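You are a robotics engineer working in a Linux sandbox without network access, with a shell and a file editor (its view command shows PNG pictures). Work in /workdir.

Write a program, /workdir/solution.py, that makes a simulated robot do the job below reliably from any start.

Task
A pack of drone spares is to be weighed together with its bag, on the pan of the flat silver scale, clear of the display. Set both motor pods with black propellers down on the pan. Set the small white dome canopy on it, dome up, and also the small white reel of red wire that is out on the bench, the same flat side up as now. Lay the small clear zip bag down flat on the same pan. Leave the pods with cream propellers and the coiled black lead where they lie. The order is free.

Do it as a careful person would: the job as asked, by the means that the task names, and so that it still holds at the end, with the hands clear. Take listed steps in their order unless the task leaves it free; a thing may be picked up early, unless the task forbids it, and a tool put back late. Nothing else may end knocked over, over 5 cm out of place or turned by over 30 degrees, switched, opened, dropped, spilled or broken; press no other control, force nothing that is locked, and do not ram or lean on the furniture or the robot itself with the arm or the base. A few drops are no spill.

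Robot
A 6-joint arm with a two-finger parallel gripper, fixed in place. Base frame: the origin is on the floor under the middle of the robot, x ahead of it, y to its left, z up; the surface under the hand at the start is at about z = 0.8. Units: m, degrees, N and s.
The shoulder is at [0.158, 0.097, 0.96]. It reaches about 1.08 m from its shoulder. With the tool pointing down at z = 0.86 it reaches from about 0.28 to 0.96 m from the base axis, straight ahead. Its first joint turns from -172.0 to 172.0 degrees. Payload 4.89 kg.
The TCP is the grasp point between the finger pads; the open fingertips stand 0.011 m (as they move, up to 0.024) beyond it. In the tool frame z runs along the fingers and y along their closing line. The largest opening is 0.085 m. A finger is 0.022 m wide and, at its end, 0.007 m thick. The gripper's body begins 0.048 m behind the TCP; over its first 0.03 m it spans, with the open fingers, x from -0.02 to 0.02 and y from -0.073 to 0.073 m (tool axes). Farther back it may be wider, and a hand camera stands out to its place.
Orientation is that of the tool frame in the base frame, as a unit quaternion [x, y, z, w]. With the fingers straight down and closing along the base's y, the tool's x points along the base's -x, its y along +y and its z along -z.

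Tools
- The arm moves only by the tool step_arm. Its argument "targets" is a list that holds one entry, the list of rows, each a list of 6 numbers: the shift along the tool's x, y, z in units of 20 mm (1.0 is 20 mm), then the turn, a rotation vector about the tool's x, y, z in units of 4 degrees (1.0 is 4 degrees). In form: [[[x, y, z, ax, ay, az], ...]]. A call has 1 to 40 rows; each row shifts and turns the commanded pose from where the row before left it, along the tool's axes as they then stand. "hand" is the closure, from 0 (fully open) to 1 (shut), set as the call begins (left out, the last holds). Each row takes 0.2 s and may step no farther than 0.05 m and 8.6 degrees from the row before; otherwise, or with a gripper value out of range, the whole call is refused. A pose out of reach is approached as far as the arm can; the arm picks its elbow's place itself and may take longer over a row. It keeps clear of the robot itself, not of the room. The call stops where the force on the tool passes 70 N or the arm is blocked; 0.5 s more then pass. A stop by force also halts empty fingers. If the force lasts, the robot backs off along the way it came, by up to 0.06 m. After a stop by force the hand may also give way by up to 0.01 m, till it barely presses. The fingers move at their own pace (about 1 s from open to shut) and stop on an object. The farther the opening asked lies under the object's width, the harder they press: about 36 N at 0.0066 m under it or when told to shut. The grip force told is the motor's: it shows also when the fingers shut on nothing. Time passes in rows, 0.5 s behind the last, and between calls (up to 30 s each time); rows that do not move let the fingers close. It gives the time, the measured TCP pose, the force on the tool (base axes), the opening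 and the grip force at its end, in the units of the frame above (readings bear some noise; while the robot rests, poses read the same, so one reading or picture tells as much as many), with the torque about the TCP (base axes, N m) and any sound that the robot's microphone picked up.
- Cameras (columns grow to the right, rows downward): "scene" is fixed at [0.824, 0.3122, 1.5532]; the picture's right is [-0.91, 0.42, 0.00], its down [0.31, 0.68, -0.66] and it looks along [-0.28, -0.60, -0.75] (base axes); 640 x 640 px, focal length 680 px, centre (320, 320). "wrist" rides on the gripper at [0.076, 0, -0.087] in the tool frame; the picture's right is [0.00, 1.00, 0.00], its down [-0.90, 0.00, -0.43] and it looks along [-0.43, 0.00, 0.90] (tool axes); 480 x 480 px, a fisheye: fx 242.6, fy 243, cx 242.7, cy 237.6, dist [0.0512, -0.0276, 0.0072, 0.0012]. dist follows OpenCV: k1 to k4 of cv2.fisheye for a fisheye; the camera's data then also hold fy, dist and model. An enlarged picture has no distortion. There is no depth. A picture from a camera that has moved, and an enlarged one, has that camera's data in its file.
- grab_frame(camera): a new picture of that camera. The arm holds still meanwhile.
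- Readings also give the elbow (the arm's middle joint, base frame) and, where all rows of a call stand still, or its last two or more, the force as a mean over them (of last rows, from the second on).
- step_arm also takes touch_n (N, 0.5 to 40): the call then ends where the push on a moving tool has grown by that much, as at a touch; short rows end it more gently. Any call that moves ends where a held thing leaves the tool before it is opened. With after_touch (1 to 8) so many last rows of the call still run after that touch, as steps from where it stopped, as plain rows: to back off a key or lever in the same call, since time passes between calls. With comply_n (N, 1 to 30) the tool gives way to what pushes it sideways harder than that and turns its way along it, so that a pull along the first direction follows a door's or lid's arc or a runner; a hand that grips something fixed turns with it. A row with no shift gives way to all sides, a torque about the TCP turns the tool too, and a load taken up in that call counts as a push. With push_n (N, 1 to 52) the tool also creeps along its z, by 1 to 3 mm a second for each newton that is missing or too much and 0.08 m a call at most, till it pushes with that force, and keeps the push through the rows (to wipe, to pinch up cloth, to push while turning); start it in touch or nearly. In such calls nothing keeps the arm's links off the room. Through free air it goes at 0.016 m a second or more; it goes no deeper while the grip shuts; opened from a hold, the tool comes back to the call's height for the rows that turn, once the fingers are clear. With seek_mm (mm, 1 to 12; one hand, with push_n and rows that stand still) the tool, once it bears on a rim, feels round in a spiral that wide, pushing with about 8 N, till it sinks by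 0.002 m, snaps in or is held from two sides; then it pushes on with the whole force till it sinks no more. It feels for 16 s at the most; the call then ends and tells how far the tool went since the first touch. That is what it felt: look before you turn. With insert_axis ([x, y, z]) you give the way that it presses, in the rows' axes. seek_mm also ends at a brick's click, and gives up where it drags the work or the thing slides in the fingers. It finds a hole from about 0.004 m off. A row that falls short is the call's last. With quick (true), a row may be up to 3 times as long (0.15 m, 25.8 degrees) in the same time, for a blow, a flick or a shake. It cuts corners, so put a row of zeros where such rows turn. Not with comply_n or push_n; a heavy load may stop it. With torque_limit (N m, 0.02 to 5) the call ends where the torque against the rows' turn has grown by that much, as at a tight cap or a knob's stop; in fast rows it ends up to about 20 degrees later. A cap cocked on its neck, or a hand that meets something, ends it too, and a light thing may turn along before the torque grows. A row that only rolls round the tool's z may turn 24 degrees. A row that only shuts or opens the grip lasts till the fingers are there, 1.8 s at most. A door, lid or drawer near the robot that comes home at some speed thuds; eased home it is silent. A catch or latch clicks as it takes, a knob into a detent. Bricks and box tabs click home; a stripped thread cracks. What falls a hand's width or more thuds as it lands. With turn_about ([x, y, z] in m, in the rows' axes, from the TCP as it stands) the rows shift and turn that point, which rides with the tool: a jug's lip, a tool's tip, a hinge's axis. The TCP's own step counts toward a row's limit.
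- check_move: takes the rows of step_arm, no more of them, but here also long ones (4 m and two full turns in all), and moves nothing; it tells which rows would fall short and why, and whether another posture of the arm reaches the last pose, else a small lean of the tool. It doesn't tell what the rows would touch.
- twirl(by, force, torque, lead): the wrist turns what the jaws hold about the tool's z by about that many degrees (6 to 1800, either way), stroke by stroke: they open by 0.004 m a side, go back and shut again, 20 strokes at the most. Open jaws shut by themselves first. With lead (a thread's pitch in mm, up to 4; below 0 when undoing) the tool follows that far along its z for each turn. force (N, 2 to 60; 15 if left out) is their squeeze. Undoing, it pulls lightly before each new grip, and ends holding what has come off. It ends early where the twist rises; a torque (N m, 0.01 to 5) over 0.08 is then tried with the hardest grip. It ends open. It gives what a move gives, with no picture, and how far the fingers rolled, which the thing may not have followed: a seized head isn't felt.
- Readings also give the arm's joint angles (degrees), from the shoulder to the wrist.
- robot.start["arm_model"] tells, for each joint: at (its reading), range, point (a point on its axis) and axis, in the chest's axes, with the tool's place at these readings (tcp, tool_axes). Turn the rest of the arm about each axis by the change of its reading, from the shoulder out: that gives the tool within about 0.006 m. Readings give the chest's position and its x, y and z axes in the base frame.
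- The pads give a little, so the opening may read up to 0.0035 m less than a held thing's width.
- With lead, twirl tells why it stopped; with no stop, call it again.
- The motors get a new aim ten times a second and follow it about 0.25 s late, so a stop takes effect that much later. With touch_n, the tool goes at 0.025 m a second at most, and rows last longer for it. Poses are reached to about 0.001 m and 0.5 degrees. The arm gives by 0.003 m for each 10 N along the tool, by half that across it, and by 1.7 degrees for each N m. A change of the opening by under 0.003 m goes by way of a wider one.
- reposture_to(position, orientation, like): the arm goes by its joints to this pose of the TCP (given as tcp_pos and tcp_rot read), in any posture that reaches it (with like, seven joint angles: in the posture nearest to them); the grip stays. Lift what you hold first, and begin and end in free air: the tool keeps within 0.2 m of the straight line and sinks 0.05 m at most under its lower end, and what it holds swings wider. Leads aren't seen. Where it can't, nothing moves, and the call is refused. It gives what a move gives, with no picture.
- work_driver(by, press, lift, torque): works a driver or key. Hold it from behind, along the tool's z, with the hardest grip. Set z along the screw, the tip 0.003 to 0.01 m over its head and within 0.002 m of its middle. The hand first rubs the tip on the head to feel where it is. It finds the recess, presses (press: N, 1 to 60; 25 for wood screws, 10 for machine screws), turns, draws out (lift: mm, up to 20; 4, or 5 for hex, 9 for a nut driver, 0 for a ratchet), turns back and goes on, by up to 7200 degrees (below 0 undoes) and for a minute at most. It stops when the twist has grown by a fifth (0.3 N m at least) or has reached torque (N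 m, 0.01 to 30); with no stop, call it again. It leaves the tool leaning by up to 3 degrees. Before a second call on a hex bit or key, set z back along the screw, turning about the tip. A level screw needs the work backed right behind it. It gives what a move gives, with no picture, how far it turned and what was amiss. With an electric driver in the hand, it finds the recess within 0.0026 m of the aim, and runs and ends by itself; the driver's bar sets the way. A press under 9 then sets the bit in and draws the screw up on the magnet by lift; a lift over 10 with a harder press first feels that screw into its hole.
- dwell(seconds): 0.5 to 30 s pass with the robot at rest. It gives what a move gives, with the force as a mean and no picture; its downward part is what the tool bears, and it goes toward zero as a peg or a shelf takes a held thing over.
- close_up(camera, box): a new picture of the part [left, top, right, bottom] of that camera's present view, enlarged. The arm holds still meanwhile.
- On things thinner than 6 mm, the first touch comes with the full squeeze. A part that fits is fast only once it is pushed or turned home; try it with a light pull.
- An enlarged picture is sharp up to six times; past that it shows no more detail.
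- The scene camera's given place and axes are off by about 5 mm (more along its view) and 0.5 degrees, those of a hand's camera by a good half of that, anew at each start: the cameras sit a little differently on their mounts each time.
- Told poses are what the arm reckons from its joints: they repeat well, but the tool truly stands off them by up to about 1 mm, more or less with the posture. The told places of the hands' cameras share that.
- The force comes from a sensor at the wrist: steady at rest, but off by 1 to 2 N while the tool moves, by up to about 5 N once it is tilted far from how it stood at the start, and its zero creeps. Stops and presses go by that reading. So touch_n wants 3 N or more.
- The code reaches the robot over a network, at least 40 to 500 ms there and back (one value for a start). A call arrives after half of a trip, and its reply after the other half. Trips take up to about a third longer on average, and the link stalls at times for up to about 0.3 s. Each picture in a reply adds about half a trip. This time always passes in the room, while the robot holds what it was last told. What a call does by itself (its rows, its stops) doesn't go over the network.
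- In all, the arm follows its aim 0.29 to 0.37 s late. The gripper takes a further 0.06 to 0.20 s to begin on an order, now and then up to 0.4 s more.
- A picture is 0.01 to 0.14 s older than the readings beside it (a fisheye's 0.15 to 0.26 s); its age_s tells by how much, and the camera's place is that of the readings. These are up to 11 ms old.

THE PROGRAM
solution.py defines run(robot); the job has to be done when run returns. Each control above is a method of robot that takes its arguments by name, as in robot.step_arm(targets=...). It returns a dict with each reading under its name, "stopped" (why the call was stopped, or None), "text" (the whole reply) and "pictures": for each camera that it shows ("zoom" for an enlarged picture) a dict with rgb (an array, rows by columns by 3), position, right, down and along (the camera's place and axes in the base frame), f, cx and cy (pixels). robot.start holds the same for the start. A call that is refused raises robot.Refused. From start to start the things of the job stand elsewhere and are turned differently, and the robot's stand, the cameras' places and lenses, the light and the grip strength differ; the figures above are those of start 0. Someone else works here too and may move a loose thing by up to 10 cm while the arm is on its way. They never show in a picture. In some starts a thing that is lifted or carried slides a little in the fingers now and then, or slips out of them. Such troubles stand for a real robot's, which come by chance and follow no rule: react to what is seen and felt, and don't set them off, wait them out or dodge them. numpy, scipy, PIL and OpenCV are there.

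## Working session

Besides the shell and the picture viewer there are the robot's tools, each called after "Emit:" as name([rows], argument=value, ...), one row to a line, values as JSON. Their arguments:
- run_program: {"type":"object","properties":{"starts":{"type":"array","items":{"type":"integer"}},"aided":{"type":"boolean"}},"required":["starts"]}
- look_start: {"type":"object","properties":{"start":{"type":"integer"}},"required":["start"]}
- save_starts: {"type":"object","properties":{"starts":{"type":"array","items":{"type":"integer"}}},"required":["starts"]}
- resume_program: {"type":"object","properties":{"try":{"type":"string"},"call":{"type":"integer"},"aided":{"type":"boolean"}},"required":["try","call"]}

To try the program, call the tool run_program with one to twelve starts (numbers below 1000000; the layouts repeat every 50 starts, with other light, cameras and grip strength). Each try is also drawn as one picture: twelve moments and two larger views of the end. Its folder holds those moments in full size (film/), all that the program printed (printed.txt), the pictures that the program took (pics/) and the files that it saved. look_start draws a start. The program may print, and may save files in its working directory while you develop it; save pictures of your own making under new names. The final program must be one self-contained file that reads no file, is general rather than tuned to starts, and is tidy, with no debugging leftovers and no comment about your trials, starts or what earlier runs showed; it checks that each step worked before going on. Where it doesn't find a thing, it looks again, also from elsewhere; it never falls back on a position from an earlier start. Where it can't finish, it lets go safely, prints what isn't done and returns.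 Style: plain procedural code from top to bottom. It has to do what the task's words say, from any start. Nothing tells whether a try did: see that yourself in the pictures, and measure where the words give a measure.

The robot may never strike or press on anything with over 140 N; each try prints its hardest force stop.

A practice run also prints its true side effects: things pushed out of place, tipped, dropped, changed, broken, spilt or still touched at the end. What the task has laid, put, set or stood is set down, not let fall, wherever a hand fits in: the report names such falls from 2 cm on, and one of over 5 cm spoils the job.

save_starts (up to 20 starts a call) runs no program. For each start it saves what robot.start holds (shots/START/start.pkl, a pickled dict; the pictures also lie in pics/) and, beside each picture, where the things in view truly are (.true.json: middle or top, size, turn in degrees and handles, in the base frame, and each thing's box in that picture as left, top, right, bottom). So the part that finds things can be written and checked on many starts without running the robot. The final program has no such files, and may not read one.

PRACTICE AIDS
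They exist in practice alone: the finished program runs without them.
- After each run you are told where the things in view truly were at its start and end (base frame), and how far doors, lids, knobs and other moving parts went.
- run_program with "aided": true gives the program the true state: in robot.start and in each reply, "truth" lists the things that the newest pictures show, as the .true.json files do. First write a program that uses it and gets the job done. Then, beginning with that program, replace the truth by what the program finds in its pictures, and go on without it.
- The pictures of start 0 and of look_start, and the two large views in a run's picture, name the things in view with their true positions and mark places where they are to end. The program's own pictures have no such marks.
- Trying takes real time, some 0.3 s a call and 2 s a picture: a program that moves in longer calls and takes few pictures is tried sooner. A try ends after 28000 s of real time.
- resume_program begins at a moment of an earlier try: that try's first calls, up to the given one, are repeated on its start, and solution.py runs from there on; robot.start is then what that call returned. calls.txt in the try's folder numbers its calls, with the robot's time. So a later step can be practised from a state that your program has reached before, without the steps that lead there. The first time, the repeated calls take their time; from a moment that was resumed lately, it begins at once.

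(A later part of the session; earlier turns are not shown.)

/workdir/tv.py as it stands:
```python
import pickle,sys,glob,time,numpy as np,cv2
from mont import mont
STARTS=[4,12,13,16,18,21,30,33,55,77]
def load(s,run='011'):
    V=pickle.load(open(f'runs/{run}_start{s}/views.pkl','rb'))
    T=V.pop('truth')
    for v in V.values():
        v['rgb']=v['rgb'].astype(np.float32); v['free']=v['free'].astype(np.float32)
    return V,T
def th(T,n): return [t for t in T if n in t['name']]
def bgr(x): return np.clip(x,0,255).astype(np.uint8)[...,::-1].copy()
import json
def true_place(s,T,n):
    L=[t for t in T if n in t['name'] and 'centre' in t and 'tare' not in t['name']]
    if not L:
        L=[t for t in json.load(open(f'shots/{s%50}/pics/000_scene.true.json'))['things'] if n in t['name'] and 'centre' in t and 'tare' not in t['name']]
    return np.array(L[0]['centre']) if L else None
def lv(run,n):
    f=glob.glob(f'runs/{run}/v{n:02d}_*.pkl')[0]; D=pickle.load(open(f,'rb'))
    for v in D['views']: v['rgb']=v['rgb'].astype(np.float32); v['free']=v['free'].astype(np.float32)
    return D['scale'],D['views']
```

```bash
cd /workdir && cat src/a_base.py src/a2_cal.py
```

```text
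"""Put two black motor pods, the canopy, the wire reel and the zip bag on the pan of the scale.

Things are found with the wrist camera. Lengths are in metres and angles in degrees.
"""
from itertools import combinations, product

import cv2
import numpy as np
from scipy.ndimage import label, map_coordinates, maximum_filter
from scipy.optimize import least_squares, minimize
from scipy.spatial.transform import Rotation

UP = np.array([0.0, 0.0, 1.0])
BENCH = 0.8                                 # height of the bench top
PAN = BENCH + 0.018
TOOL_DOWN = np.diag([-1.0, 1.0, -1.0])      # fingers down, closing along the base's y
OPEN = 0.0853
FINGER_WIDTH = 0.022
WRIST = 0.26                                # from the TCP back to the wrist's housing
WRIST_REACH = 0.86                          # comfortable distance of the wrist from the first joint
YAW_RANGE = (-150.0, 115.0)                 # turns of the hand that the last joint allows
LOOK_HEIGHT = 0.125                         # TCP over a thing for a close look
SURVEY_HEIGHT = 0.3
SURVEY_STOPS = [(0.5, 0.0), (0.74, 0.0), (0.98, 0.0), (0.98, -0.48), (0.74, -0.48), (0.5, -0.48)]
MAP_CELL = 0.0015
STILL = [[0.0] * 6]

# Outlines are rectangles with rounded corners, at a level over what the thing lies on.
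SHAPES = {
    "scale": {"length": 0.22, "width": 0.17, "corner": 0.018, "level": PAN - BENCH},
    "zip bag": {"length": 0.094, "width": 0.058, "corner": 0.001, "level": 0.004, "film": True},
    "wire reel": {"length": 0.044, "width": 0.044, "corner": 0.022, "level": 0.022},
    "canopy": {"length": 0.046, "width": 0.046, "corner": 0.023, "level": 0.007},
}
PAN_SHIFT = 0.018                           # from the scale's middle to the pan's, away from the display
PAN_HALF = np.array([0.07, 0.073])

# Places on the pan, from its middle: away from the display, and across.
SLOTS = [("zip bag", (-0.038, 0.0235)), ("wire reel", (-0.046, -0.051)), ("canopy", (0.018, 0.0)),
         ("black pod", (0.042, -0.037)), ("black pod", (0.042, 0.040))]

state = {}                                  # robot, last reading, camera mount, what was seen


# ---------------------------------------------------------------- geometry

def unit(v):
    return v / np.linalg.norm(v)


def spin(yaw):
    return Rotation.from_euler("z", yaw, degrees=True).as_matrix()


def heading(v):
    return np.degrees(np.arctan2(v[1], v[0]))


def wrap(angle, period=360.0):
    return (angle + period / 2) % period - period / 2


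def apart(a, b):
    return np.linalg.norm((a - b)[..., :2], axis=-1)


def at(p, z):
    return np.array([p[0], p[1], z], float)


def lean_to(axis):
    """The shortest turn that takes straight down to the given axis."""
    normal = np.cross(-UP, axis)
    sine = np.linalg.norm(normal)
    return Rotation.from_rotvec(normal / max(sine, 1e-9) * np.arctan2(sine, -axis[2])).as_matrix()


def tool_frame(yaw, axis=-UP):
    return lean_to(axis) @ spin(yaw) @ TOOL_DOWN


def yaw_of(frame):
    return heading((lean_to(frame[:, 2]).T @ frame @ TOOL_DOWN)[:, 0])


def reach_axis(p):
    """Tool axis at p: straight down, or leaning so that the wrist stays in reach and stays
    over the front of the bench, since lamps and shelves overhang its back."""
    base = state["first_joint"]
    limit = state["scale"]["pan"][0] + 0.25 if state["scale"] and p[2] < BENCH + 0.27 else 0.72
    wrist = np.array([min(p[0], limit), p[1]]) - base
    wrist = base + wrist * min(1.0, WRIST_REACH / np.linalg.norm(wrist))
    out = (p[:2] - wrist) / WRIST
    out *= min(1.0, 0.6 / max(np.linalg.norm(out), 1e-9))
    return at(out, -np.sqrt(1.0 - out @ out))


# ---------------------------------------------------------------- arm and hand

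def tool_pose():
    reading = state["reading"]
    return np.array(reading["tcp_pos"], float), Rotation.from_quat(reading["tcp_rot"]).as_matrix()


def finger_gap():
    return state["reading"]["finger_gap"]


def tip_length(gap):
    """How far the fingertips stand beyond the TCP at an opening."""
    return float(np.interp(gap, [0.017, 0.034, 0.051, 0.0685, OPEN], [0.0243, 0.023, 0.0205, 0.0165, 0.0106]))


def step(rows, gap=None, **options):
    """Send rows to the arm. True if they all ran."""
    if gap is not None:
        options["hand"] = float(np.interp(gap, [0.0, 0.0088, 0.0512, OPEN], [1.0, 0.9, 0.4, 0.0]))
    for first in range(0, len(rows), 40):
        state["reading"] = state["robot"].step_arm(targets=[rows[first:first + 40]], **options)
        if state["reading"]["stopped"]:
            return False
    return True


def rows_through(legs):
    """Rows for straight legs, each (position, frame, longest step), from the present pose."""
    here, frame = tool_pose()
    rows = []
    for goal, goal_frame, stride in legs:
        start, axis, yaw, goal_yaw = here, frame[:, 2], yaw_of(frame), yaw_of(goal_frame)
        turn = np.hypot(goal_yaw - yaw, np.degrees(np.linalg.norm(goal_frame[:, 2] - axis)) * 1.3)
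        count = int(max(np.linalg.norm(goal - start) / stride, turn / 7.8)) + 1
        for t in np.arange(1, count + 1) / count:
            there = start + t * (goal - start)
            turned = tool_frame(yaw + t * (goal_yaw - yaw), unit(axis + t * (goal_frame[:, 2] - axis)))
            twist = Rotation.from_matrix(frame.T @ turned).as_rotvec(degrees=True)
            rows.append(np.r_[frame.T @ (there - here) / 0.02, twist / 4.0].tolist())
            here, frame = there, turned
    return rows


def move(*legs, **options):
    """True if the tool got to the end of the last leg."""
    return step(rows_through(legs) + STILL, **options) and np.linalg.norm(tool_pose()[0] - legs[-1][0]) < 0.01


def set_hand(gap, **options):
    return step(STILL * 4, gap=gap, **options)


def hover(p, yaw):
    """Take the open, empty hand to p, rising first where it is low."""
    here, frame = tool_pose()
    if here[2] < BENCH + LOOK_HEIGHT - 0.01:
        move((at(here, BENCH + LOOK_HEIGHT), frame, 0.02))
    return move((p, tool_frame(yaw, reach_axis(p)), 0.045), gap=OPEN)


# ---------------------------------------------------------------- camera

def camera_axes(camera):
    return np.stack([camera["right"], camera["down"], camera["along"]], axis=1)


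def project(view, points):
    local = (points - view["position"]) @ view["axes"]
    return local[..., :2] / np.maximum(local[..., 2:], 1e-3) * view["f"] + view["centre"]


def back_project(view, pixels, z):
    rays = np.c_[(pixels - view["centre"]) / view["f"], np.ones(len(pixels))] @ view["axes"].T
    return view["position"] + rays * ((z - view["position"][2]) / rays[:, 2:])


def corrected(view, error):
    """The view with the mount's error (shift and turn, in the camera's axes) taken out."""
    axes = view["told_axes"]
    return dict(view, position=view["told_position"] + axes @ error[:3],
                axes=axes @ Rotation.from_rotvec(error[3:]).as_matrix())


def as_view(picture):
    centre = np.array([picture["cx"], picture["cy"]])
    rows, cols = np.indices(picture["rgb"].shape[:2])
    across, down = (cols - centre[0]) / picture["f"], (rows - centre[1]) / picture["f"]
    free = (down < 0.12) | ((np.abs(across) < 0.26) & (down < 0.55))    # not hidden by the open hand
    free &= np.hypot(across, down) < 1.9
    view = {"rgb": np.asarray(picture["rgb"], np.float32), "free": free.astype(np.float32),
            "f": picture["f"], "centre": centre,
            "told_position": np.array(picture["position"]), "told_axes": camera_axes(picture)}
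    return corrected(view, state["mount_error"])


def blur(image, sigma):
    return cv2.GaussianBlur(image, (0, 0), sigma)


def disc(diameter):
    return cv2.getStructuringElement(cv2.MORPH_ELLIPSE, (int(diameter) | 1,) * 2)


def with_layers(view):
    """The view with more layers: the distance from the edge of anything black and of a thin black
    line (below 0 inside), how far fine detail exceeds the grain, and the surroundings of hard edges."""
    per_mm = view["f"] * 0.001 / ((view["middle"] - view["position"]) @ view["axes"][:, 2])
    bright = cv2.morphologyEx(blur(view["rgb"].max(axis=2), 0.6), cv2.MORPH_OPEN, disc(2.6 * per_mm))
    small = cv2.resize(bright.astype(np.uint8), None, fx=0.5 / per_mm, fy=0.5 / per_mm, interpolation=cv2.INTER_AREA)
    black = (bright < 0.62 * cv2.resize(cv2.medianBlur(small, 25), bright.shape[::-1])) & (view["free"] > 0)
    line = black & (bright < 0.62 * cv2.morphologyEx(bright, cv2.MORPH_CLOSE, disc(7.0 * per_mm)))
    for name, mask in (("black", black), ("line", line)):
        outside, inside = (cv2.distanceTransform(m.astype(np.uint8), cv2.DIST_L2, 5) for m in (~mask, mask))
        view[name] = np.minimum(outside - inside + mask - 0.5, 20 * per_mm) * 0.001 / per_mm
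    grey = np.log(view["rgb"].mean(axis=2) + 15.0)
    detail = blur(np.abs(blur(grey, 0.6 * per_mm) - blur(grey, 1.5 * per_mm)), 1.8 * per_mm)
    view["detail"] = detail - np.float32(np.percentile(detail, 25))
    step_up = cv2.morphologyEx(np.log(bright + 15.0), cv2.MORPH_GRADIENT, disc(2.0 * per_mm))
    view["hard"] = cv2.dilate((step_up > 0.4).astype(np.float32), disc(7.0 * per_mm))
    slope = np.hypot(*np.gradient(blur(np.log(view["rgb"] + 15.0), 1.5), axis=(0, 1))).max(axis=2)
    view["edges"] = cv2.dilate((slope > 0.06).astype(np.float32), disc(5.0 * per_mm))
    return view


def distance_to(layer, view, points):
    rows, cols = view[layer].shape
    pixels = np.rint(project(view, points)).astype(int)
    inside = (pixels > 0).all(axis=-1) & (pixels[..., 0] < cols) & (pixels[..., 1] < rows)
    return np.where(inside, view[layer][pixels[..., 1] * inside, pixels[..., 0] * inside], 0.004)


def photograph(middle, half):
    """An enlarged wrist picture of the square that reaches half round the middle."""
    here, frame = tool_pose()
    lens = state["lens"]
    corners = middle + half * np.array([[1, 0, 0], [-1, 0, 0], [0, 1, 0], [0, -1, 0]]) @ spin(yaw_of(frame)).T
    local = ((corners - here) @ frame - lens["place"]) @ lens["axes"]
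    off = np.linalg.norm(local[:, :2], axis=1, keepdims=True) + 1e-9
    pixels = lens["centre"] + lens["f"] * np.arctan2(off, local[:, 2:]) * local[:, :2] / off
    side = np.clip(np.ptp(pixels, axis=0).max(), 60, 320)
    corner = np.clip((pixels.min(axis=0) + pixels.max(axis=0) - side) / 2, 0, lens["size"] - side)
    box = [int(v) for v in np.r_[corner, corner + side]]
    view = as_view(state["robot"].close_up(camera="wrist", box=box)["pictures"]["zoom"])
    return with_layers(dict(view, middle=np.array(middle, float)))


def look_at(middle, half, yaw=0.0, shift=(0.0, 0.0), height=LOOK_HEIGHT):
    hover(middle + at(shift, height), yaw)
    return photograph(middle, half)


def plane(middle, half, cell):
    """Points of a level square; rows run along the base's x and columns along its y."""
    ticks = np.arange(-round(half / cell), round(half / cell) + 1) * cell
    x, y = np.meshgrid(ticks, ticks, indexing="ij")
    return np.stack([x, y, np.zeros_like(x)], axis=-1) + middle


def sample(view, points, layer="rgb"):
    """What a view shows at an array of points."""
    pixels = project(view, points).astype(np.float32)
    flat = pixels.reshape(-1, pixels.shape[-2], 2)
    values = cv2.remap(view[layer], flat[..., 0], flat[..., 1], cv2.INTER_LINEAR)
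    return values.reshape(points.shape[:-1] + view[layer].shape[2:])


def begin(robot):
    start = robot.start
    state.clear()
    state.update(robot=robot, reading=start, mount_error=np.zeros(6), scale=None, survey=[], surveys=0, cleared=[],
                 first_joint=np.array(start["arm_model"]["point"][0][:2]) + start["chest position"][:2])
    here, frame = tool_pose()
    wrist = start["pictures"]["wrist"]
    state["lens"] = {"place": (wrist["position"] - here) @ frame, "axes": frame.T @ camera_axes(wrist),
                     "f": wrist["f"], "centre": np.array([wrist["cx"], wrist["cy"]]), "size": len(wrist["rgb"])}


def is_bench(colour):
    """Where the colour is the blue of the bench top."""
    return colour[..., 2] > 1.05 * colour[..., 1]


def bench_matches(views, middle):
    """Pixels of the same specks and scratches of the bench top, for each pair of views."""
    points, tile = plane(middle, 0.1, 0.0004), 24
    grain, bare = [], []
    for view in views:
        colour = sample(view, points)
        grey = np.log(colour.sum(axis=2) + 10.0)
        grain.append(np.clip(blur(grey, 1.0) - blur(grey, 4.0), -0.05, 0.15))
        bare.append(is_bench(blur(colour, 2.0)) & (sample(view, points, "free") > 0.99))
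    spots = range(2 * tile, len(points) - 2 * tile, 20)
    matches = []
    for a, b in combinations(range(len(views)), 2):
        same = []
        for i, j in product(spots, spots):
            patch = np.s_[i - tile:i + tile, j - tile:j + tile]
            if min(bare[a][patch].mean(), bare[b][patch].mean()) > 0.98:
                around = grain[b][i - 2 * tile:i + 2 * tile, j - 2 * tile:j + 2 * tile]
                _, likeness, _, (col, row) = cv2.minMaxLoc(cv2.matchTemplate(around, grain[a][patch], cv2.TM_CCOEFF_NORMED))
                if likeness > 0.6 and 0 < min(row, col) and max(row, col) < 2 * tile:
                    same.append((points[i, j], points[i + row - tile, j + col - tile]))
        if same:
            same = np.array(same)
            matches.append((views[a], project(views[a], same[:, 0]), views[b], project(views[b], same[:, 1])))
    return matches


def mount_error(matches):
    """The error of the camera's mount that makes the matches agree, and what is left between them."""
    def gaps(error):
        return np.concatenate([(back_project(corrected(a, error), in_a, BENCH)
                                - back_project(corrected(b, error), in_b, BENCH))[:, :2].ravel()
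                               for a, in_a, b, in_b in matches])

    error = least_squares(lambda e: np.r_[gaps(e) / 0.0003, e[:3] / 0.003, e[3:] / 0.005],
                          np.zeros(6), loss="soft_l1", x_scale=0.001).x
    return error, np.median(np.abs(gaps(error)))
```

```bash
cd /workdir && cat src/b_find.py src/c_pod.py src/z_log.py
```

```text
# ---------------------------------------------------------------- things with a plain outline

def half_size(kind):
    return np.array([SHAPES[kind]["length"], SHAPES[kind]["width"]]) / 2


def outline(shape, count=120):
    """Points and outward normals round a rectangle with rounded corners, as complex numbers."""
    half = np.array([shape["length"], shape["width"]]) / 2 - shape["corner"]
    angles = np.linspace(0, 2 * np.pi, 64, endpoint=False) + np.pi / 64
    ring = (np.sign(np.cos(angles)) * half[0] + 1j * np.sign(np.sin(angles)) * half[1]
            + shape["corner"] * np.exp(1j * angles))
    ring = np.r_[ring, ring[0]]
    way = np.r_[0, np.cumsum(np.abs(np.diff(ring)))]
    marks = (np.arange(count) + 0.5) / count * way[-1]
    points = np.interp(marks, way, ring)
    along = np.interp(marks + 1e-5, way, ring) - points
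    return points, -1j * along / np.abs(along)


def mosaic(views, points):
    """Colours at the points, each from the view whose middle is nearest, and where any view shows them."""
    colour, nearest = np.zeros(points.shape, np.float32), np.full(points.shape[:-1], np.inf)
    for view in views:
        off = np.linalg.norm(points[..., :2] - view["middle"][:2], axis=-1)
        better = (sample(view, points, "free") > 0.99) & (off < nearest)
        colour[better], nearest[better] = sample(view, points)[better], off[better]
    return colour, np.isfinite(nearest)


def edge_field(views, points):
    """Edges on a level grid, as complex numbers of at most unit length with the normal's angle doubled."""
    total, count = np.zeros(points.shape[:2], complex), np.zeros(points.shape[:2])
    for view in views:
        seen = cv2.erode(sample(view, points, "free"), np.ones((7, 7))) > 0.99
        if seen.any():
            along_x, along_y = np.gradient(blur(np.log(sample(view, points) + 15.0), 1.0), axis=(0, 1))
            slope = along_x + 1j * along_y
            total += seen * (slope ** 2).sum(axis=2) / ((np.abs(slope) ** 2).sum(axis=2) + 0.01 ** 2)
            count += seen
    return total / np.maximum(count, 1)


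def crinkle_field(views, points):
    """1 where the views show the soft crinkles of film, -1 where they show a smooth surface,
    and 0 where they show nothing or a hard edge."""
    seen = [sample(view, points, "free") > 0.99 for view in views]
    count = np.sum(seen, axis=0)
    detail = sum(sample(view, points, "detail") * part for view, part in zip(views, seen)) / np.maximum(count, 1)
    soft = sum(sample(view, points, "hard") * part for view, part in zip(views, seen)) < 0.5 * count
    return (np.clip((detail - 0.005) / 0.003, -1.0, 1.0) * soft).astype(np.float32)


def match_outline(views, shape, middle, half, cell, most):
    """The best places for a shape in a level square, as dicts of place, yaw and fit (1 at most)."""
    points = plane(middle, half, cell)
    edges = edge_field(views, points)
    ring, normals = outline(shape)
    terms = [(blur(edges.real.astype(np.float32), 0.8), ring, normals ** 2 / len(ring), 2),
             (blur(edges.imag.astype(np.float32), 0.8), ring, -1j * normals ** 2 / len(ring), 2)]
    if shape.get("film"):
        inner, outer = np.outer([0.35, 0.65, 0.85, 0.95], ring).ravel(), ring + np.outer([0.003, 0.006], normals)
        weights = np.r_[np.full(inner.size, 0.25 / inner.size), np.full(outer.size, -0.25 / outer.size)]
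        terms = [(layer, spots, 0.5 * weight, power) for layer, spots, weight, power in terms]
        terms.append((crinkle_field(views, points), np.r_[inner, outer.ravel()], weights, 0))
    reach = int((np.abs(ring).max() + 0.007) / cell) + 2

    def fit_everywhere(turn):
        total = 0.0
        for layer, spots, weight, power in terms:
            cells, kernel = spots * turn / cell + reach * (1 + 1j), np.zeros((2 * reach + 1,) * 2)
            np.add.at(kernel, tuple(np.rint([cells.real, cells.imag]).astype(int)), (weight * turn ** power).real)
            total = total + cv2.filter2D(layer, -1, kernel, borderType=cv2.BORDER_CONSTANT)
        return total

    def misfit(pose):
        turn, total = np.exp(1j * pose[2] / reach), 0.0
        for layer, spots, weight, power in terms:
            cells = spots * turn / cell + pose[0] + 1j * pose[1]
            total -= map_coordinates(layer, [cells.real, cells.imag], order=1) @ (weight * turn ** power).real
        return total

    best, best_angle = np.full(edges.shape, -1.0), np.zeros(edges.shape)
    for angle in [0.0] if shape["length"] == shape["width"] else np.arange(-np.pi / 2, np.pi / 2, 2.0 / reach):
        fit = fit_everywhere(np.exp(1j * angle))
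        best_angle[fit > best] = angle
        best = np.maximum(best, fit)
    peaks = np.argwhere(best == maximum_filter(best, int(0.02 / cell)))
    found = []
    for row, col in peaks[np.argsort(-best[tuple(peaks.T)])[:most]]:
        first = np.array([row, col, best_angle[row, col] * reach])
        result = minimize(misfit, first, method="Nelder-Mead",
                          options={"initial_simplex": np.vstack([first, first + np.eye(3)]), "xatol": 0.05})
        found.append({"place": points[0, 0] + at(result.x[:2] * cell, 0.0),
                      "yaw": np.degrees(result.x[2] / reach), "fit": -result.fun})
    return sorted(found, key=lambda thing: -thing["fit"])


# ---------------------------------------------------------------- motor pods

def pod_points(radius, angle, along):
    """Points in a pod's frame from millimetres and degrees. The origin is the collar, z runs
    along the motor to the propeller and x points at the middle of the guard."""
    radius, angle, along = np.broadcast_arrays(radius, np.radians(angle), along)
    return np.stack([radius * np.cos(angle), radius * np.sin(angle), along], axis=-1) / 1000.0


GUARD = pod_points(32.9, np.linspace(-58, 58, 15), 24.1)
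STRUTS = np.vstack([pod_points([12, 16.5, 21.1, 27.4, 30], side * np.array([46, 38, 34, 29.5, 28.5]),
                               [5, 6.2, 7.5, 11.3, 16]) for side in (-1, 1)])
BODY = pod_points(0, 0, [-8, -5.5, -3, -0.5, 2, 4.5])
MOTOR = pod_points(0, 0, np.linspace(-19, 22, 12))
POD = np.vstack([GUARD, STRUTS, BODY])
POD_HALF_WIDTH = np.r_[[0.0014] * len(GUARD), [0.001] * len(STRUTS), [0.003] * len(BODY)]
POD_FEET = np.vstack([GUARD, STRUTS, pod_points(0, 0, [-20, 0, 23])])
POD_FEET_RADIUS = np.r_[[0.001] * (len(GUARD) + len(STRUTS)), 0.003, 0.007, 0.003]
ALL_TURNS = Rotation.random(20000, random_state=0).as_matrix()


def pod_fit(views, turns, places, slack):
    """How well pods in these poses agree with the black in the views, from 0 to 1."""
    points = POD @ turns.transpose(0, 2, 1) + places[:, None]
    fit = 0.0
    for view in views:
        off = POD_HALF_WIDTH + np.c_[distance_to("line", view, points[:, :len(GUARD)]),
                                     distance_to("black", view, points[:, len(GUARD):])]
        fit += np.mean(1.0 / (1.0 + (np.where(off < 0, 0.3 * off, off) / slack) ** 2), axis=1)
    return fit / len(views)


def rest_height(turns):
    """Height of the collar over what a pod lies on."""
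    return -(turns[:, 2] @ POD_FEET.T - POD_FEET_RADIUS).min(axis=1)


def fit_pod(views, body, ground, on_its_side=False):
    """The pose of the pod whose black body the first view shows in the direction of a point.
    On its side, a pod rests on its motor and on one end of its guard."""
    def unlikely(turns):
        return on_its_side * (np.maximum(np.abs(turns[:, 2, 0] - 0.76) - 0.05, 0)
                              + np.maximum(np.abs(turns[:, 2, 2] + 0.06) - 0.08, 0))

    random = np.random.default_rng(0)
    turns = ALL_TURNS[unlikely(ALL_TURNS) < 0.1]
    ray = body - views[0]["position"]
    places = views[0]["position"] + np.outer((ground + rest_height(turns) - views[0]["position"][2]) / ray[2], ray)
    places += turns[:, :, 2] * random.uniform(-0.005, 0.008, (len(turns), 1))
    best = np.argsort(-pod_fit(views, turns, places, 0.004))[:12 if on_its_side else 40]
    turns, places = turns[best], places[best]
    for slack in np.geomspace(0.004, 0.001, 24):
        nudges = random.normal(size=(len(turns), 40, 6)) * slack * np.linspace(0.0, 1.0, 40)[:, None] ** 1.5
        turns = Rotation.from_rotvec(nudges[..., 3:].reshape(-1, 3) / 0.025).as_matrix() @ np.repeat(turns, 40, axis=0)
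        places = (places[:, None] + 0.7 * nudges[..., :3]).reshape(-1, 3)
        afloat = np.maximum(np.abs(places[:, 2] - rest_height(turns) - ground - 0.001) - 0.003, 0)
        fits = pod_fit(views, turns, places, slack) - 20.0 * afloat - unlikely(turns)
        best = fits.reshape(-1, 40).argmax(axis=1) + np.arange(0, len(fits), 40)
        best = best[np.argsort(-fits[best])][:max(4, int(0.88 * len(best)))]
        turns, places = turns[best], places[best]
    return {"turn": turns[0], "place": places[0], "fit": fits[best[0]]}


def black_share(views, pod, points, layer="black"):
    """The share of some points of a pod that the views show black."""
    points = points @ pod["turn"].T + pod["place"]
    return np.mean([distance_to(layer, view, points) < 0.0007 for view in views], axis=(0, -1))


def judge_pod(views, pod):
    """The pod with its likeness, which is that of its least black part, and a score to rank it by."""
    blades = black_share(views, pod, pod_points(np.arange(10, 28, 2.5), np.arange(0, 360, 3)[:, None], 21.0))
    hub = black_share(views, pod, pod_points(0, 0, [20, 21, 22, 23]))
    body = pod_points(2.5, np.arange(0, 360, 90)[:, None], np.arange(-10, -2, 1.5)).reshape(-1, 3)
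    likeness = min(black_share(views, pod, GUARD, "line"), black_share(views, pod, STRUTS),
                   black_share(views, pod, body), max(blades.max(), hub) + 0.1)
    propeller = blades.reshape(2, -1).mean(axis=0).max()
    return dict(pod, likeness=likeness, score=pod["fit"] + 0.3 * (likeness + propeller))


def black_lumps(view, z):
    """Points at height z under black lumps about as thick as a pod's body."""
    depth = blur(-view["black"], 1.0)
    rows, cols = np.nonzero((depth == maximum_filter(depth, 15)) & (depth > 0.0025) & (depth < 0.009))
    return back_project(view, np.c_[cols, rows], z)


# ---- development logging (not part of the final file)
import pickle as _pk, time as _tm
_N = [0]
def _t(): return '[%5.1f]' % state['reading']['time_s']
def _f(th):
    if not th: return 'None'
    p = th['place']; s = '%s fit %.2f like %.2f' % (np.round(p, 4).tolist(), th['fit'], th.get('likeness', -1))
    if state['scale']: s += ' pan %s' % np.round(on_pan(p) * 1000).astype(int).tolist()
    if 'turn' in th: s += ' hd %.0f up %s' % (heading(th['turn'][:, 2]), np.round(th['turn'][2], 2).tolist())
    elif th.get('kind') == 'zip bag': s += ' yaw %.1f' % th['yaw']
    return s
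def _wrap(name, show):
    f = globals()[name]
    def g(*a, **k):
        r = f(*a, **k); m = show(r, *a, **k)
        if m: print(_t(), name, m, file=open('log.txt', 'a'))
        return r
    globals()[name] = g
def _save(tag, views):
    _N[0] += 1
    _pk.dump({'scale': state['scale'], 'views': [{a: (b.astype(np.uint8) if a in ('rgb', 'free') else b) for a, b in v.items() if a not in ('black', 'line', 'detail', 'hard', 'edges')} for v in views]}, open('v%02d_%s.pkl' % (_N[0], tag.replace(' ', '')), 'wb'))
    return 'v%02d' % _N[0]
_last = []
_wrap('pods_in', lambda r, *a: _last.extend(r))
_wrap('outlines_in', lambda r, *a: _last.extend(r))
def _rec(r, kind, views):
    rest = [t for t in distinct(_last, 0.012) if all(apart(t['place'], q['place']) > 0.012 for q in r)]; _last.clear()
    return '%s %s: %s || next %s' % (_save(kind, views), kind, ' | '.join(_f(t) for t in r), _f(rest[0]) if rest else '')
_wrap('recognise', _rec)
def _cand(r, kind, *a):
    s = ' | '.join('%s %.2f' % (np.round(on_pan(t['place']) * 1000).astype(int).tolist(), t['score']) for t in distinct(_last, 0.04)[:4]); _last.clear(); return kind + ' ' + s
_wrap('candidates', _cand)
_wrap('survey', lambda r: _save('survey', state['survey']))
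_wrap('mount_error', lambda r, m: '%s %s left %.2f n %d' % (np.round(r[0][:3] * 1000, 1), np.round(np.degrees(r[0][3:]), 2), r[1] * 1000, sum(len(x[1]) for x in m)))
_wrap('scale_near', lambda r, s: '%s %s' % (r, state['scale'] and (np.round(state['scale']['pan'], 4).tolist(), round(state['scale']['yaw'], 1))))
_wrap('still_there', lambda r, t, g: '%s yaw %.0f lean %.0f turn %.0f' % (r, yaw_of(g['frame']), np.degrees(np.arccos(min(1, -g['frame'][2, 2]))), g['turn']))
_wrap('feel_to', lambda r, g, f: '%s short %.1f mm gap %.4f' % (r, (tool_pose()[0][2] - g[2]) * 1000, finger_gap()))
for _n in ('close_on', 'pinch', 'carry'): _wrap(_n, lambda r, *a: '%s gap %.4f grip %.0f' % (r, finger_gap(), state['reading']['grip_force']))
def _step(r, rows, gap=None, **o):
    R = state['reading']; m = ''
    if not r and not ('touch_n' in o and 'as was asked' in str(R['stopped'])): m += 'STOPPED %s at %s gap %.4f' % (R['stopped'], R['tcp_pos'], R['finger_gap'])
    for l in R['text'].splitlines():
        if 'sound' in l.lower() or 'thud' in l: m += ' ' + l
    return m
_wrap('step', _step)
def _truth(r, thing, *a):
    T = state['robot'].grab_frame(camera='wrist').get('truth') if 'truth' in state['robot'].start else None
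    if T: return ' ; '.join('%s %s %s' % (t['name'][:9], t['centre'], (t['lies_open'], t['top_z']) if 'lies_open' in t else t['tilt']) for t in T if thing['kind'].split()[-1] in t['name'] and 'cream' not in t['name'])
_wrap('transfer', _truth)
_wrap('slide_bag', lambda r, *a: 'done')
```

```bash
cd /workdir && cat src/d_search.py; cat t17.py; cat lg.sh; cat sv.py; ls runs | tail -30
```

```text
# ---------------------------------------------------------------- telling things apart

def film_likeness(views, thing):
    """The lesser of two shares: of the bag that is crinkled, and of its rim where the ground shows through."""
    ring, normals = outline(SHAPES["zip bag"])
    depths = np.array([-1, 1])[:, None, None] * np.array([0.003, 0.005, 0.007, 0.009])[:, None]
    bands = (ring + depths * normals) * np.exp(1j * np.radians(thing["yaw"]))
    colour, _ = mosaic(views, np.stack([bands.real, bands.imag, 0 * bands.real], axis=-1) + thing["place"])
    inside, outside = np.log(np.median(colour, axis=1) + 8.0)
    paler, greyer, greener = np.array([[1, 1, 1], [3, 0, -3], [-1.5, 3, -1.5]]) @ (inside - outside).T / 3
    on_blue = outside[:, 2] > outside[:, 1] + 0.1
    clear = (np.abs(paler - 0.08) < 0.3) & (np.abs(greener) < 0.2)
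    clear &= (greyer < 0.6) & (greyer > np.where(on_blue, 0.1, -0.2))
    film = plane(np.zeros(3), 0.044, 0.002)[:, 9:-9] @ spin(thing["yaw"]).T + thing["place"]
    return min(np.mean(clear), np.mean(crinkle_field(views, film) > 0))


def round_likeness(kind, views, thing):
    """1 for a plain white disc with its mark (the reel's red wire, the canopy's teal stripe), less with none."""
    points = plane(thing["place"], 0.036, 0.0007)
    inner = apart(points, thing["place"]) < 0.018
    white = red = teal = False
    for view in views:
        colour, seen = mosaic([view], points)
        if seen[inner].all():
            middle = np.median(colour[inner], axis=0) + 1.0
            tint = colour / middle
            white |= (middle.min() > 0.45 * middle.max() and middle[0] > 0.85 * middle[2]
                      and np.mean(np.abs(tint[inner].mean(axis=1) - 1.0) < 0.35) > 0.88)
            red |= np.sum((tint[..., 1:].max(axis=2) < 0.68 * tint[..., 0]) & (tint[..., 0] > 0.15)) > 15
            teal |= np.sum((tint[..., 0] < 0.88 * tint[..., 1]) & inner) > 12
    if not white or (teal and kind == "wire reel"):
        return 0.0
    return 1.0 if (red if kind == "wire reel" else teal) else 0.7


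def distinct(things, spacing):
    """The things, best first, without those that lie close to a better one."""
    kept = []
    for thing in sorted(things, key=lambda thing: -thing["score"]):
        if all(apart(thing["place"], other["place"]) > spacing for other in kept):
            kept.append(thing)
    return kept


def pods_in(views, reach, on_its_side):
    """Pod poses fitted to the black lumps near the middle of the first view."""
    middle = views[0]["middle"]
    lumps = [{"place": lump, "score": -apart(lump, middle)} for lump in black_lumps(views[0], middle[2])
             if np.abs(lump - middle).max() < reach]
    return [judge_pod(views, fit_pod(views, lump["place"], ground_at(lump["place"]), on_its_side))
            for lump in distinct(lumps, 0.005)]


def outlines_in(kind, views, middle, half, cell):
    """Matches of a thing's outline round a spot, on the bench and on the scale."""
    shape = SHAPES[kind]
    things = []
    for ground, centre, reach in ((BENCH, middle, half), (PAN, state["scale"]["middle"], 0.16)):
        if apart(centre, middle) < half + 0.1:
            found = match_outline(views, shape, at(centre, ground + shape["level"]), reach, cell, 10)
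            things += [thing for thing in found if ground_at(thing["place"]) == ground]
    for thing in things:
        thing["likeness"] = film_likeness(views, thing) if kind == "zip bag" else round_likeness(kind, views, thing)
        thing["score"] = thing["fit"] * thing["likeness"]
    return things


def candidates(kind, views, any_pose):
    """Spots in wide views that are within reach and worth a close look, best first."""
    middles = np.array([view["middle"] for view in views])
    if kind == "black pod":
        things = [pod for view in views for on_its_side in {True, not any_pose}
                  for pod in pods_in([view], 0.135, on_its_side)]
    else:
        things = outlines_in(kind, views, middles.mean(axis=0), np.ptp(middles, axis=0).max() / 2 + 0.18, 0.0017)
    least = 0.85 if kind == "black pod" else 0.15
    return [thing["place"] for thing in distinct(things, 0.04)
            if thing["score"] > least and reach_axis(thing["place"])[2] < -0.801]


def recognise(kind, views):
    """The things of a kind that close views of one spot show, nearest to the spot first."""
    middle = views[0]["middle"]
    if kind == "black pod":
        things = pods_in(views, 0.055, True) + pods_in(views, 0.055, False)
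    else:
        things = outlines_in(kind, views, middle, 0.1, 0.001 if kind == "zip bag" else 0.0007)
    least_fit, least_likeness = {"black pod": (0.62, 0.72), "zip bag": (0.35, 0.68)}.get(kind, (0.65, 0.9))
    things = [dict(thing, kind=kind, views=views, ground=ground_at(thing["place"])) for thing in things
              if thing["fit"] > least_fit and thing["likeness"] > least_likeness]
    things = distinct(things, 0.03 if kind == "black pod" else np.inf)
    return sorted(things, key=lambda thing: apart(thing["place"], middle))


# ---------------------------------------------------------------- looking round

def survey():
    """Picture the whole bench from high up, each time from somewhat different places."""
    shift = (0.0, 0.06, -0.06)[state["surveys"] % 3]
    state.update(survey=[], cleared=[], surveys=state["surveys"] + 1)
    for x, y in SURVEY_STOPS:
        hover(np.array([min(x - 0.025, 0.81), y + shift, BENCH + SURVEY_HEIGHT]), 0.0)
        state["survey"] += [photograph(np.array([x, y + shift + side, BENCH]), 0.17) for side in (-0.12, 0.12)]


def calibrate():
    """Measure how the camera sits on its mount, from four looks at a bare part of the bench."""
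    points = plane(np.array([0.6, -0.24, BENCH]), 0.45, 0.005)
    colour, _ = mosaic(state["survey"], points)
    bare = blur(is_bench(colour).astype(np.float32), 14.0) * (np.abs(points[..., 0] - 0.6) < 0.12)
    bare -= 0.1 * np.abs(points[..., 1] + 0.15)
    for _ in range(3):
        middle = points[np.unravel_index(bare.argmax(), bare.shape)]
        views = [look_at(middle, 0.085, yaw, (0.0, side)) for yaw, side in ((70, 0), (0, -0.05), (0, 0.05), (-60, 0))]
        matches = bench_matches(views, middle)
        if sum(len(match[1]) > 15 for match in matches) >= 5:
            error, left = mount_error(matches)
            if left < 0.0004:
                state.update(mount_error=error, survey=[corrected(view, error) for view in state["survey"]])
                return True
        bare[apart(points, middle) < 0.12] = -1.0
    return False


def scale_near(spot):
    """Look at the scale from above a spot and note where its pan is. True if it is there."""
    views = [look_at(at(spot, PAN), 0.15, height=0.19)]
    found = match_outline(views, SHAPES["scale"], at(spot, PAN), 0.2, 0.001, 3)[0]
    if found["fit"] < 0.65:
        return False
    if state["scale"]:
        yaw = state["scale"]["yaw"] + wrap(found["yaw"] - state["scale"]["yaw"], 180.0)
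    else:
        end = plane(np.array([-0.085, 0.0, 0.0]), 0.07, 0.002)[27:44]
        ink = [np.mean(distance_to("black", views[0], end @ spin(found["yaw"] + turn).T + found["place"]) < 0)
               for turn in (0.0, 180.0)]
        yaw = found["yaw"] + 180.0 * (ink[1] > ink[0])       # away from the digits and the key
    state["scale"] = {"middle": found["place"], "yaw": yaw, "pan": found["place"] + PAN_SHIFT * spin(yaw)[:, 0]}
    return True


def find_scale():
    if state["scale"] and scale_near(state["scale"]["middle"]):
        return True
    for attempt in range(3):
        if attempt or state["scale"]:
            survey()
        middle = np.mean([view["middle"] for view in state["survey"]], axis=0)
        found = match_outline(state["survey"], SHAPES["scale"], at(middle, PAN), 0.54, 0.003, 3)[0]
        if found["fit"] > 0.6 and scale_near(found["place"]):
            return True
    return False


def pan_point(slot):
    return state["scale"]["pan"] + spin(state["scale"]["yaw"]) @ at(slot, 0.0)


def on_pan(points):
    """Points as seen from the pan's middle: away from the display, and across."""
    return ((points - state["scale"]["pan"]) @ spin(state["scale"]["yaw"]))[..., :2]


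def outside_scale(points):
    """How far points lie outside the scale's outline; below 0 within it."""
    return (np.abs(on_pan(points) + [PAN_SHIFT, 0.0]) - half_size("scale")).max(axis=-1)


def ground_at(p):
    return PAN if outside_scale(p) < 0 else BENCH


def inspect(kind, spot, yaw):
    """The things of a kind at a spot, from three close looks."""
    middle = at(spot, ground_at(spot) + 0.008)
    shifts = np.array([[0.03, 0.0], [0.0, -0.07], [0.0, 0.07]]) @ spin(yaw)[:2, :2].T
    return recognise(kind, [look_at(middle, 0.08, yaw, shift) for shift in shifts])


def elsewhere(place, others):
    return all(apart(place, other) > 0.025 for other in others)


def first_at(kind, spots, yaw, taken):
    """The first thing of a kind at any of the spots, other than those at the taken places."""
    for spot in spots:
        things = [thing for thing in inspect(kind, spot, yaw) if elsewhere(thing["place"], taken)]
        if things and apart(things[0]["place"], spot) > 0.025:
            things = [thing for thing in inspect(kind, things[0]["place"], yaw) if elsewhere(thing["place"], taken)]
        if things:
            return things[0]
    return None


def locate(kind, hint, taken):
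    """Find a thing at the hint, round it, or anywhere on the bench. None if it is not seen."""
    thing = None
    if hint is not None:
        thing = first_at(kind, [hint], 0.0, taken)
        if not thing:
            views = [look_at(at(hint, ground_at(hint)), 0.16, 0.0, (0.0, side), 0.2) for side in (-0.05, 0.05)]
            spots = [spot for spot in candidates(kind, views, True) if elsewhere(spot, taken)]
            thing = first_at(kind, spots[:3] + [hint], -35.0, taken)
    for attempt, yaw in enumerate((0.0, 0.0, 35.0, -35.0)):
        if thing:
            break
        if attempt or hint is not None:
            survey()
        spots = [spot for spot in candidates(kind, state["survey"], attempt > 1)
                 if elsewhere(spot, taken + state["cleared"])]
        thing = first_at(kind, spots[:1 + attempt], yaw, taken)
    return thing
from tv import *
import final as F
from final import *
import sys,pickle
S=pickle.load(open('/workdir/shots/0/start.pkl','rb'))
ims=[]
for a in sys.argv[1:]:
    r,n,kind=a.split(':'); kind={'c':'canopy','r':'wire reel'}[kind]
    sc,V=lv(r,int(n)); state['scale']=sc; state['first_joint']=np.array([.06,0]); V=[with_layers(v) for v in V]
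    th_=recognise(kind,V[:3])[0]; slot=[s for k,s in SLOTS if k==kind][0]
    rest=list(V[3:]); F.look_at=lambda *a: rest.pop(0) if len(rest)>1 else rest[0]
    keep=[]; ta=getattr(F,'_ta',F.tops_along); F._ta=ta
    F.tops_along=lambda *a: (keep.append(ta(*a)),keep[-1])[1]
    g=round_grip(th_,0); t=time.time(); way=low_way(th_,g,slot); P,T=keep[0]
    print(a,'%.1fs'%(time.time()-t),round(yaw_of(g['frame'])),round(g['turn']),[int(round((p[2]-.8)*1000)) for p,_ in way])
    h=cv2.applyColorMap(np.clip((T-.8)/.06*255,0,255).astype(np.uint8),cv2.COLORMAP_TURBO); h=cv2.resize(h,None,fx=2,fy=2,interpolation=0)
    for p,tu in way:
        c=((p-P[0,0])[1::-1]/MAP_CELL*2); d=spin(yaw_of(g['frame'])+tu)[1::-1,1]*.03/MAP_CELL*2
        cv2.line(h,tuple((c-d).astype(int).tolist()),tuple((c+d).astype(int).tolist()),(255,255,255),1)
    ims.append(h[::-1,::-1][70:-70,70:-70].copy())
mont(ims,'v/a.png',4,380)
#!/bin/bash
# compact log of a run folder
for d in "$@"; do echo "== $d: $(cat runs/$d/printed.txt | tail -3)"; grep -v -e scale_near -e 'survey v' -e candidates -e mount_error runs/$d/log.txt | sed -e 's/ || next.*//' -e 's/recognise //' -e 's/\[[01]\.[0-9]*, -\?0\.[0-9]*, 0\.[0-9]*\] fit/fit/g' -e 's/the commanded pose is now the measured one//' | awk '{ if ($0 ~ /(feel_to|still_there|close_on|pinch|carry|transfer|step|slide)/) { sub(/^\[ *[0-9.]+\] /,""); printf " / %s", $0 } else printf "\n%s", $0 }' | sed -e 's/feel_to True short/f/g' -e 's/feel_to False short/nf/g' -e 's/still_there True//g' -e 's/ mm gap [0-9.]*//g' -e 's/ True//g' -e 's/ ; white[^/]*//' ; echo; done
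import sys
from tv import *
ims=[]
for a in sys.argv[2:]:
    r,n,*k=a.split(':'); sc,V=lv(r,int(n))
    for i in (k[0] if k else '0'): ims.append(cv2.resize(bgr(V[int(i)]['rgb']),(420,420)))
while len(ims)%3: ims.append(ims[0]*0)
cv2.imwrite(sys.argv[1],np.vstack([np.hstack(ims[i:i+3]) for i in range(0,len(ims),3)]))
011_start18
011_start21
011_start30
011_start33
011_start4
011_start55
011_start77
012_start0
013_start0
013_start12
013_start13
013_start4
014_start0
014_start1
014_start13
014_start2
014_start3
014_start4
015_start0
015_start1
015_start13
015_start2
015_start3
015_start4
015_start5
015_start6
016_start16
016_start18
016_start30
016_start4
```

```bash
cd /workdir && ls runs/015_start5 runs/015_start5/film | head -60; cat runs/015_start5/printed.txt | tail; ./lg.sh 015_start5 015_start13 015_start0
```

```text
runs/015_start5:
calls.txt
film
film.png
log.txt
pics
printed.txt
solution.py
v01_survey.pkl
v02_zipbag.pkl
v03_zipbag.pkl
v04_zipbag.pkl
v05_zipbag.pkl
v06_wirereel.pkl
v07_wirereel.pkl
v08_wirereel.pkl
v09_wirereel.pkl
v10_wirereel.pkl
v11_wirereel.pkl
v12_wirereel.pkl
v13_wirereel.pkl
v14_canopy.pkl
v15_canopy.pkl
v16_blackpod.pkl
v17_blackpod.pkl
v18_blackpod.pkl
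v19_blackpod.pkl
v20_zipbag.pkl
v21_wirereel.pkl
v22_canopy.pkl
v23_blackpod.pkl
v24_blackpod.pkl

runs/015_start5/film:
00_0s.png
01_25s.png
02_65s.png
03_90s.png
04_120s.png
05_158s.png
06_187s.png
07_233s.png
08_292s.png
09_371s.png
10_460s.png
11_541s.png
All five things are on the pan.
== 015_start5: All five things are on the pan.

[ 58.7] v02 zip bag: fit 0.68 like 0.97 pan [-12, 184] yaw -5.4 /  yaw -50 lean 0 turn 95 / f 9.2 / pinch gap 0.0012 grip 25 / carry False gap 0.0000 grip 25
[ 90.2] v03 zip bag: 
[106.5] v04 zip bag: fit 0.59 like 0.84 pan [-23, 28] yaw -49.0 / f 4.6 / slide_bag done
[134.3] v05 zip bag: fit 0.56 like 0.88 pan [-39, 23] yaw -90.0
[154.2] v06 wire reel: fit 0.98 like 1.00 pan [-122, -257] /  yaw 30 lean 0 turn 60 / f 3.5 / close_on False gap 0.0357 grip 1
[184.3] v07 wire reel: fit 0.80 like 1.00 pan [-124, -321]
[191.5] v08 wire reel: fit 0.98 like 1.00 pan [-124, -321] /  yaw 30 lean 0 turn 60 / f 3.5 / close_on gap 0.0435 grip 25 / step STOPPED stopped in row 13: the held thing left the tool;  at [0.5815, -0.2988, 0.881] gap 0.0345 / carry False gap 0.0345 grip 0
[225.4] v09 wire reel: 
[237.5] v10 wire reel: fit 0.97 like 1.00 pan [-70, -153] /  yaw 0 lean 0 turn 90 / f 3.4 / close_on gap 0.0432 grip 25 / step STOPPED stopped in row 9: the held thing left the tool;  at [0.5713, -0.3435, 0.8799] gap 0.0348 / carry False gap 0.0348 grip 0
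[269.6] v11 wire reel: fit 0.98 like 1.00 pan [-70, -117]
[276.7] v12 wire reel: fit 0.98 like 1.00 pan [-70, -117] /  yaw 80 lean 0 turn 10 / f 3.4 / close_on gap 0.0432 grip 25 / f 6.0 / carry gap 0.0432 grip 25
[319.9] v13 wire reel: fit 0.97 like 1.00 pan [-44, -51]
[335.5] v14 canopy: fit 0.97 like 1.00 pan [241, 112] /  yaw -80 lean 0 turn 80 / f 3.6 / close_on gap 0.0465 grip 21 / f 6.1 / carry gap 0.0447 grip 25
[378.4] v15 canopy: fit 0.94 like 1.00 pan [21, 2]
[395.7] v16 black pod: fit 0.74 like 0.93 pan [271, 177] hd -96 up [0.78, -0.61, -0.1] /  yaw -6 lean 6 turn 96 / nf -0.6 / close_on gap 0.0033 grip 20 / f 6.1 / carry gap 0.0033 grip 21
[438.1] v17 black pod: fit 0.76 like 0.93 pan [43, -35] hd -0 up [0.77, -0.63, -0.09]
[454.7] v18 black pod: fit 0.76 like 0.91 pan [204, 228] hd 18 up [0.75, -0.66, -0.03] /  yaw -72 lean 1 turn -18 / nf 0.5 / close_on gap 0.0033 grip 21 / f 4.4 / carry gap 0.0033 grip 21
[494.6] v19 black pod: fit 0.71 like 0.97 pan [42, 40] hd -0 up [0.77, -0.63, -0.1]
[508.2] v20 zip bag: fit 0.47 like 0.91 pan [-40, 25] yaw 88.7
[517.3] v21 wire reel: fit 0.96 like 1.00 pan [-45, -51]
[524.3] v22 canopy: fit 0.93 like 1.00 pan [20, 2]
[531.3] v23 black pod: fit 0.76 like 0.93 pan [44, -34] hd -0 up [0.77, -0.64, -0.07]
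[537.8] v24 black pod: fit 0.71 like 0.97 pan [43, 40] hd -1 up [0.78, -0.62, -0.09]
== 015_start13: All five things are on the pan.

[ 52.4] v02 zip bag: fit 0.66 like 0.97 pan [-13, 184] yaw -5.5 /  yaw -50 lean 0 turn 95 / f 9.0 / pinch gap 0.0012 grip 2 / f 5.3 / carry False gap 0.0003 grip 0
[ 95.0] v03 zip bag: fit 0.58 like 0.99 pan [-42, 24] yaw 83.2
[115.4] v04 wire reel: fit 0.97 like 1.00 pan [-45, -295] /  yaw 0 lean 0 turn 90 / f 3.3 / close_on gap 0.0432 grip 19 / f 21.2 / carry gap 0.0432 grip 20
[153.9] v05 wire reel: fit 0.98 like 1.00 pan [-46, -52]
[168.8] v06 canopy: fit 0.98 like 1.00 pan [337, 144] /  yaw 0 lean 20 turn -0 / f 3.0 / close_on gap 0.0467 grip 19 / f 4.7 / carry gap 0.0467 grip 19
[209.0] v07 canopy: fit 0.96 like 1.00 pan [18, 0]
[224.4] v08 black pod: fit 0.71 like 0.89 pan [272, 176] hd -96 up [0.79, -0.6, -0.08] | fit 0.69 like 0.91 pan [206, 228] hd 16 up [0.77, -0.64, 0.02] /  yaw -6 lean 5 turn 96 / nf 1.3 / close_on gap 0.0032 grip 17 / f 5.8 / carry gap 0.0032 grip 17
[263.5] v09 black pod: fit 0.73 like 0.93 pan [42, -37] hd -0 up [0.77, -0.63, -0.08]
[278.8] v10 black pod: fit 0.75 like 0.93 pan [205, 227] hd 18 up [0.75, -0.66, -0.03] /  yaw -72 lean 2 turn -18 / nf -1.3 / close_on gap 0.0027 grip 18 / f 3.6 / carry gap 0.0032 grip 18
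[317.6] v11 black pod: fit 0.73 like 0.97 pan [40, 39] hd -0 up [0.77, -0.63, -0.08]
[330.7] v12 zip bag: fit 0.50 like 0.97 pan [-42, 24] yaw 83.4
[339.1] v13 wire reel: fit 0.97 like 1.00 pan [-46, -52]
[345.1] v14 canopy: fit 0.95 like 1.00 pan [18, 0]
[352.9] v15 black pod: fit 0.67 like 0.93 pan [40, -38] hd 2 up [0.77, -0.63, -0.14]
[358.7] v16 black pod: fit 0.72 like 0.97 pan [41, 39] hd -1 up [0.78, -0.63, -0.06]
== 015_start0: All five things are on the pan.

[ 52.8] v02 zip bag: fit 0.67 like 0.97 pan [-12, 184] yaw -5.2 /  yaw -50 lean 0 turn 95 / f 8.7 / f 8.8 / pinch gap 0.0017 grip 4 / f 5.2 / carry gap 0.0017 grip 5
[110.0] v03 zip bag: fit 0.55 like 0.99 pan [-32, 24] yaw 77.7
[126.7] v04 wire reel: fit 0.97 like 1.00 pan [-26, -270] /  yaw 10 lean 0 turn 80 / f 3.0 / close_on gap 0.0433 grip 35 / f 5.3 / carry gap 0.0433 grip 35
[167.3] v05 wire reel: fit 0.97 like 1.00 pan [-46, -51]
[182.1] v06 canopy: fit 0.97 like 1.00 pan [241, 112] /  yaw -70 lean 0 turn 70 / f 3.0 / close_on gap 0.0468 grip 32 / f 5.2 / carry gap 0.0464 grip 30
[221.0] v07 canopy: fit 0.95 like 1.00 pan [21, 2]
[236.6] v08 black pod: fit 0.79 like 0.97 pan [271, 176] hd -96 up [0.79, -0.6, -0.12] /  yaw -6 lean 7 turn 96 / nf 1.5 / close_on gap 0.0032 grip 32 / f 4.2 / carry gap 0.0027 grip 31
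[275.4] v09 black pod: fit 0.84 like 0.97 pan [47, -36] hd -1 up [0.77, -0.63, -0.08]
[290.0] v10 black pod: fit 0.80 like 0.98 pan [205, 227] hd 18 up [0.74, -0.67, -0.04] /  yaw -72 lean 3 turn -18 / nf 0.8 / close_on gap 0.0032 grip 31 / f 4.4 / carry gap 0.0032 grip 31
[328.6] v11 black pod: fit 0.81 like 0.97 pan [43, 41] hd 0 up [0.76, -0.64, -0.1]
[343.0] v12 zip bag: fit 0.47 like 0.95 pan [-32, 24] yaw 77.2
[351.7] v13 wire reel: fit 0.97 like 1.00 pan [-45, -51]
[358.0] v14 canopy: fit 0.95 like 1.00 pan [21, 1]
[364.6] v15 black pod: fit 0.83 like 0.97 pan [48, -36] hd 1 up [0.78, -0.62, -0.09]
[371.2] v16 black pod: fit 0.81 like 0.97 pan [43, 41] hd -1 up [0.76, -0.64, -0.1]
```

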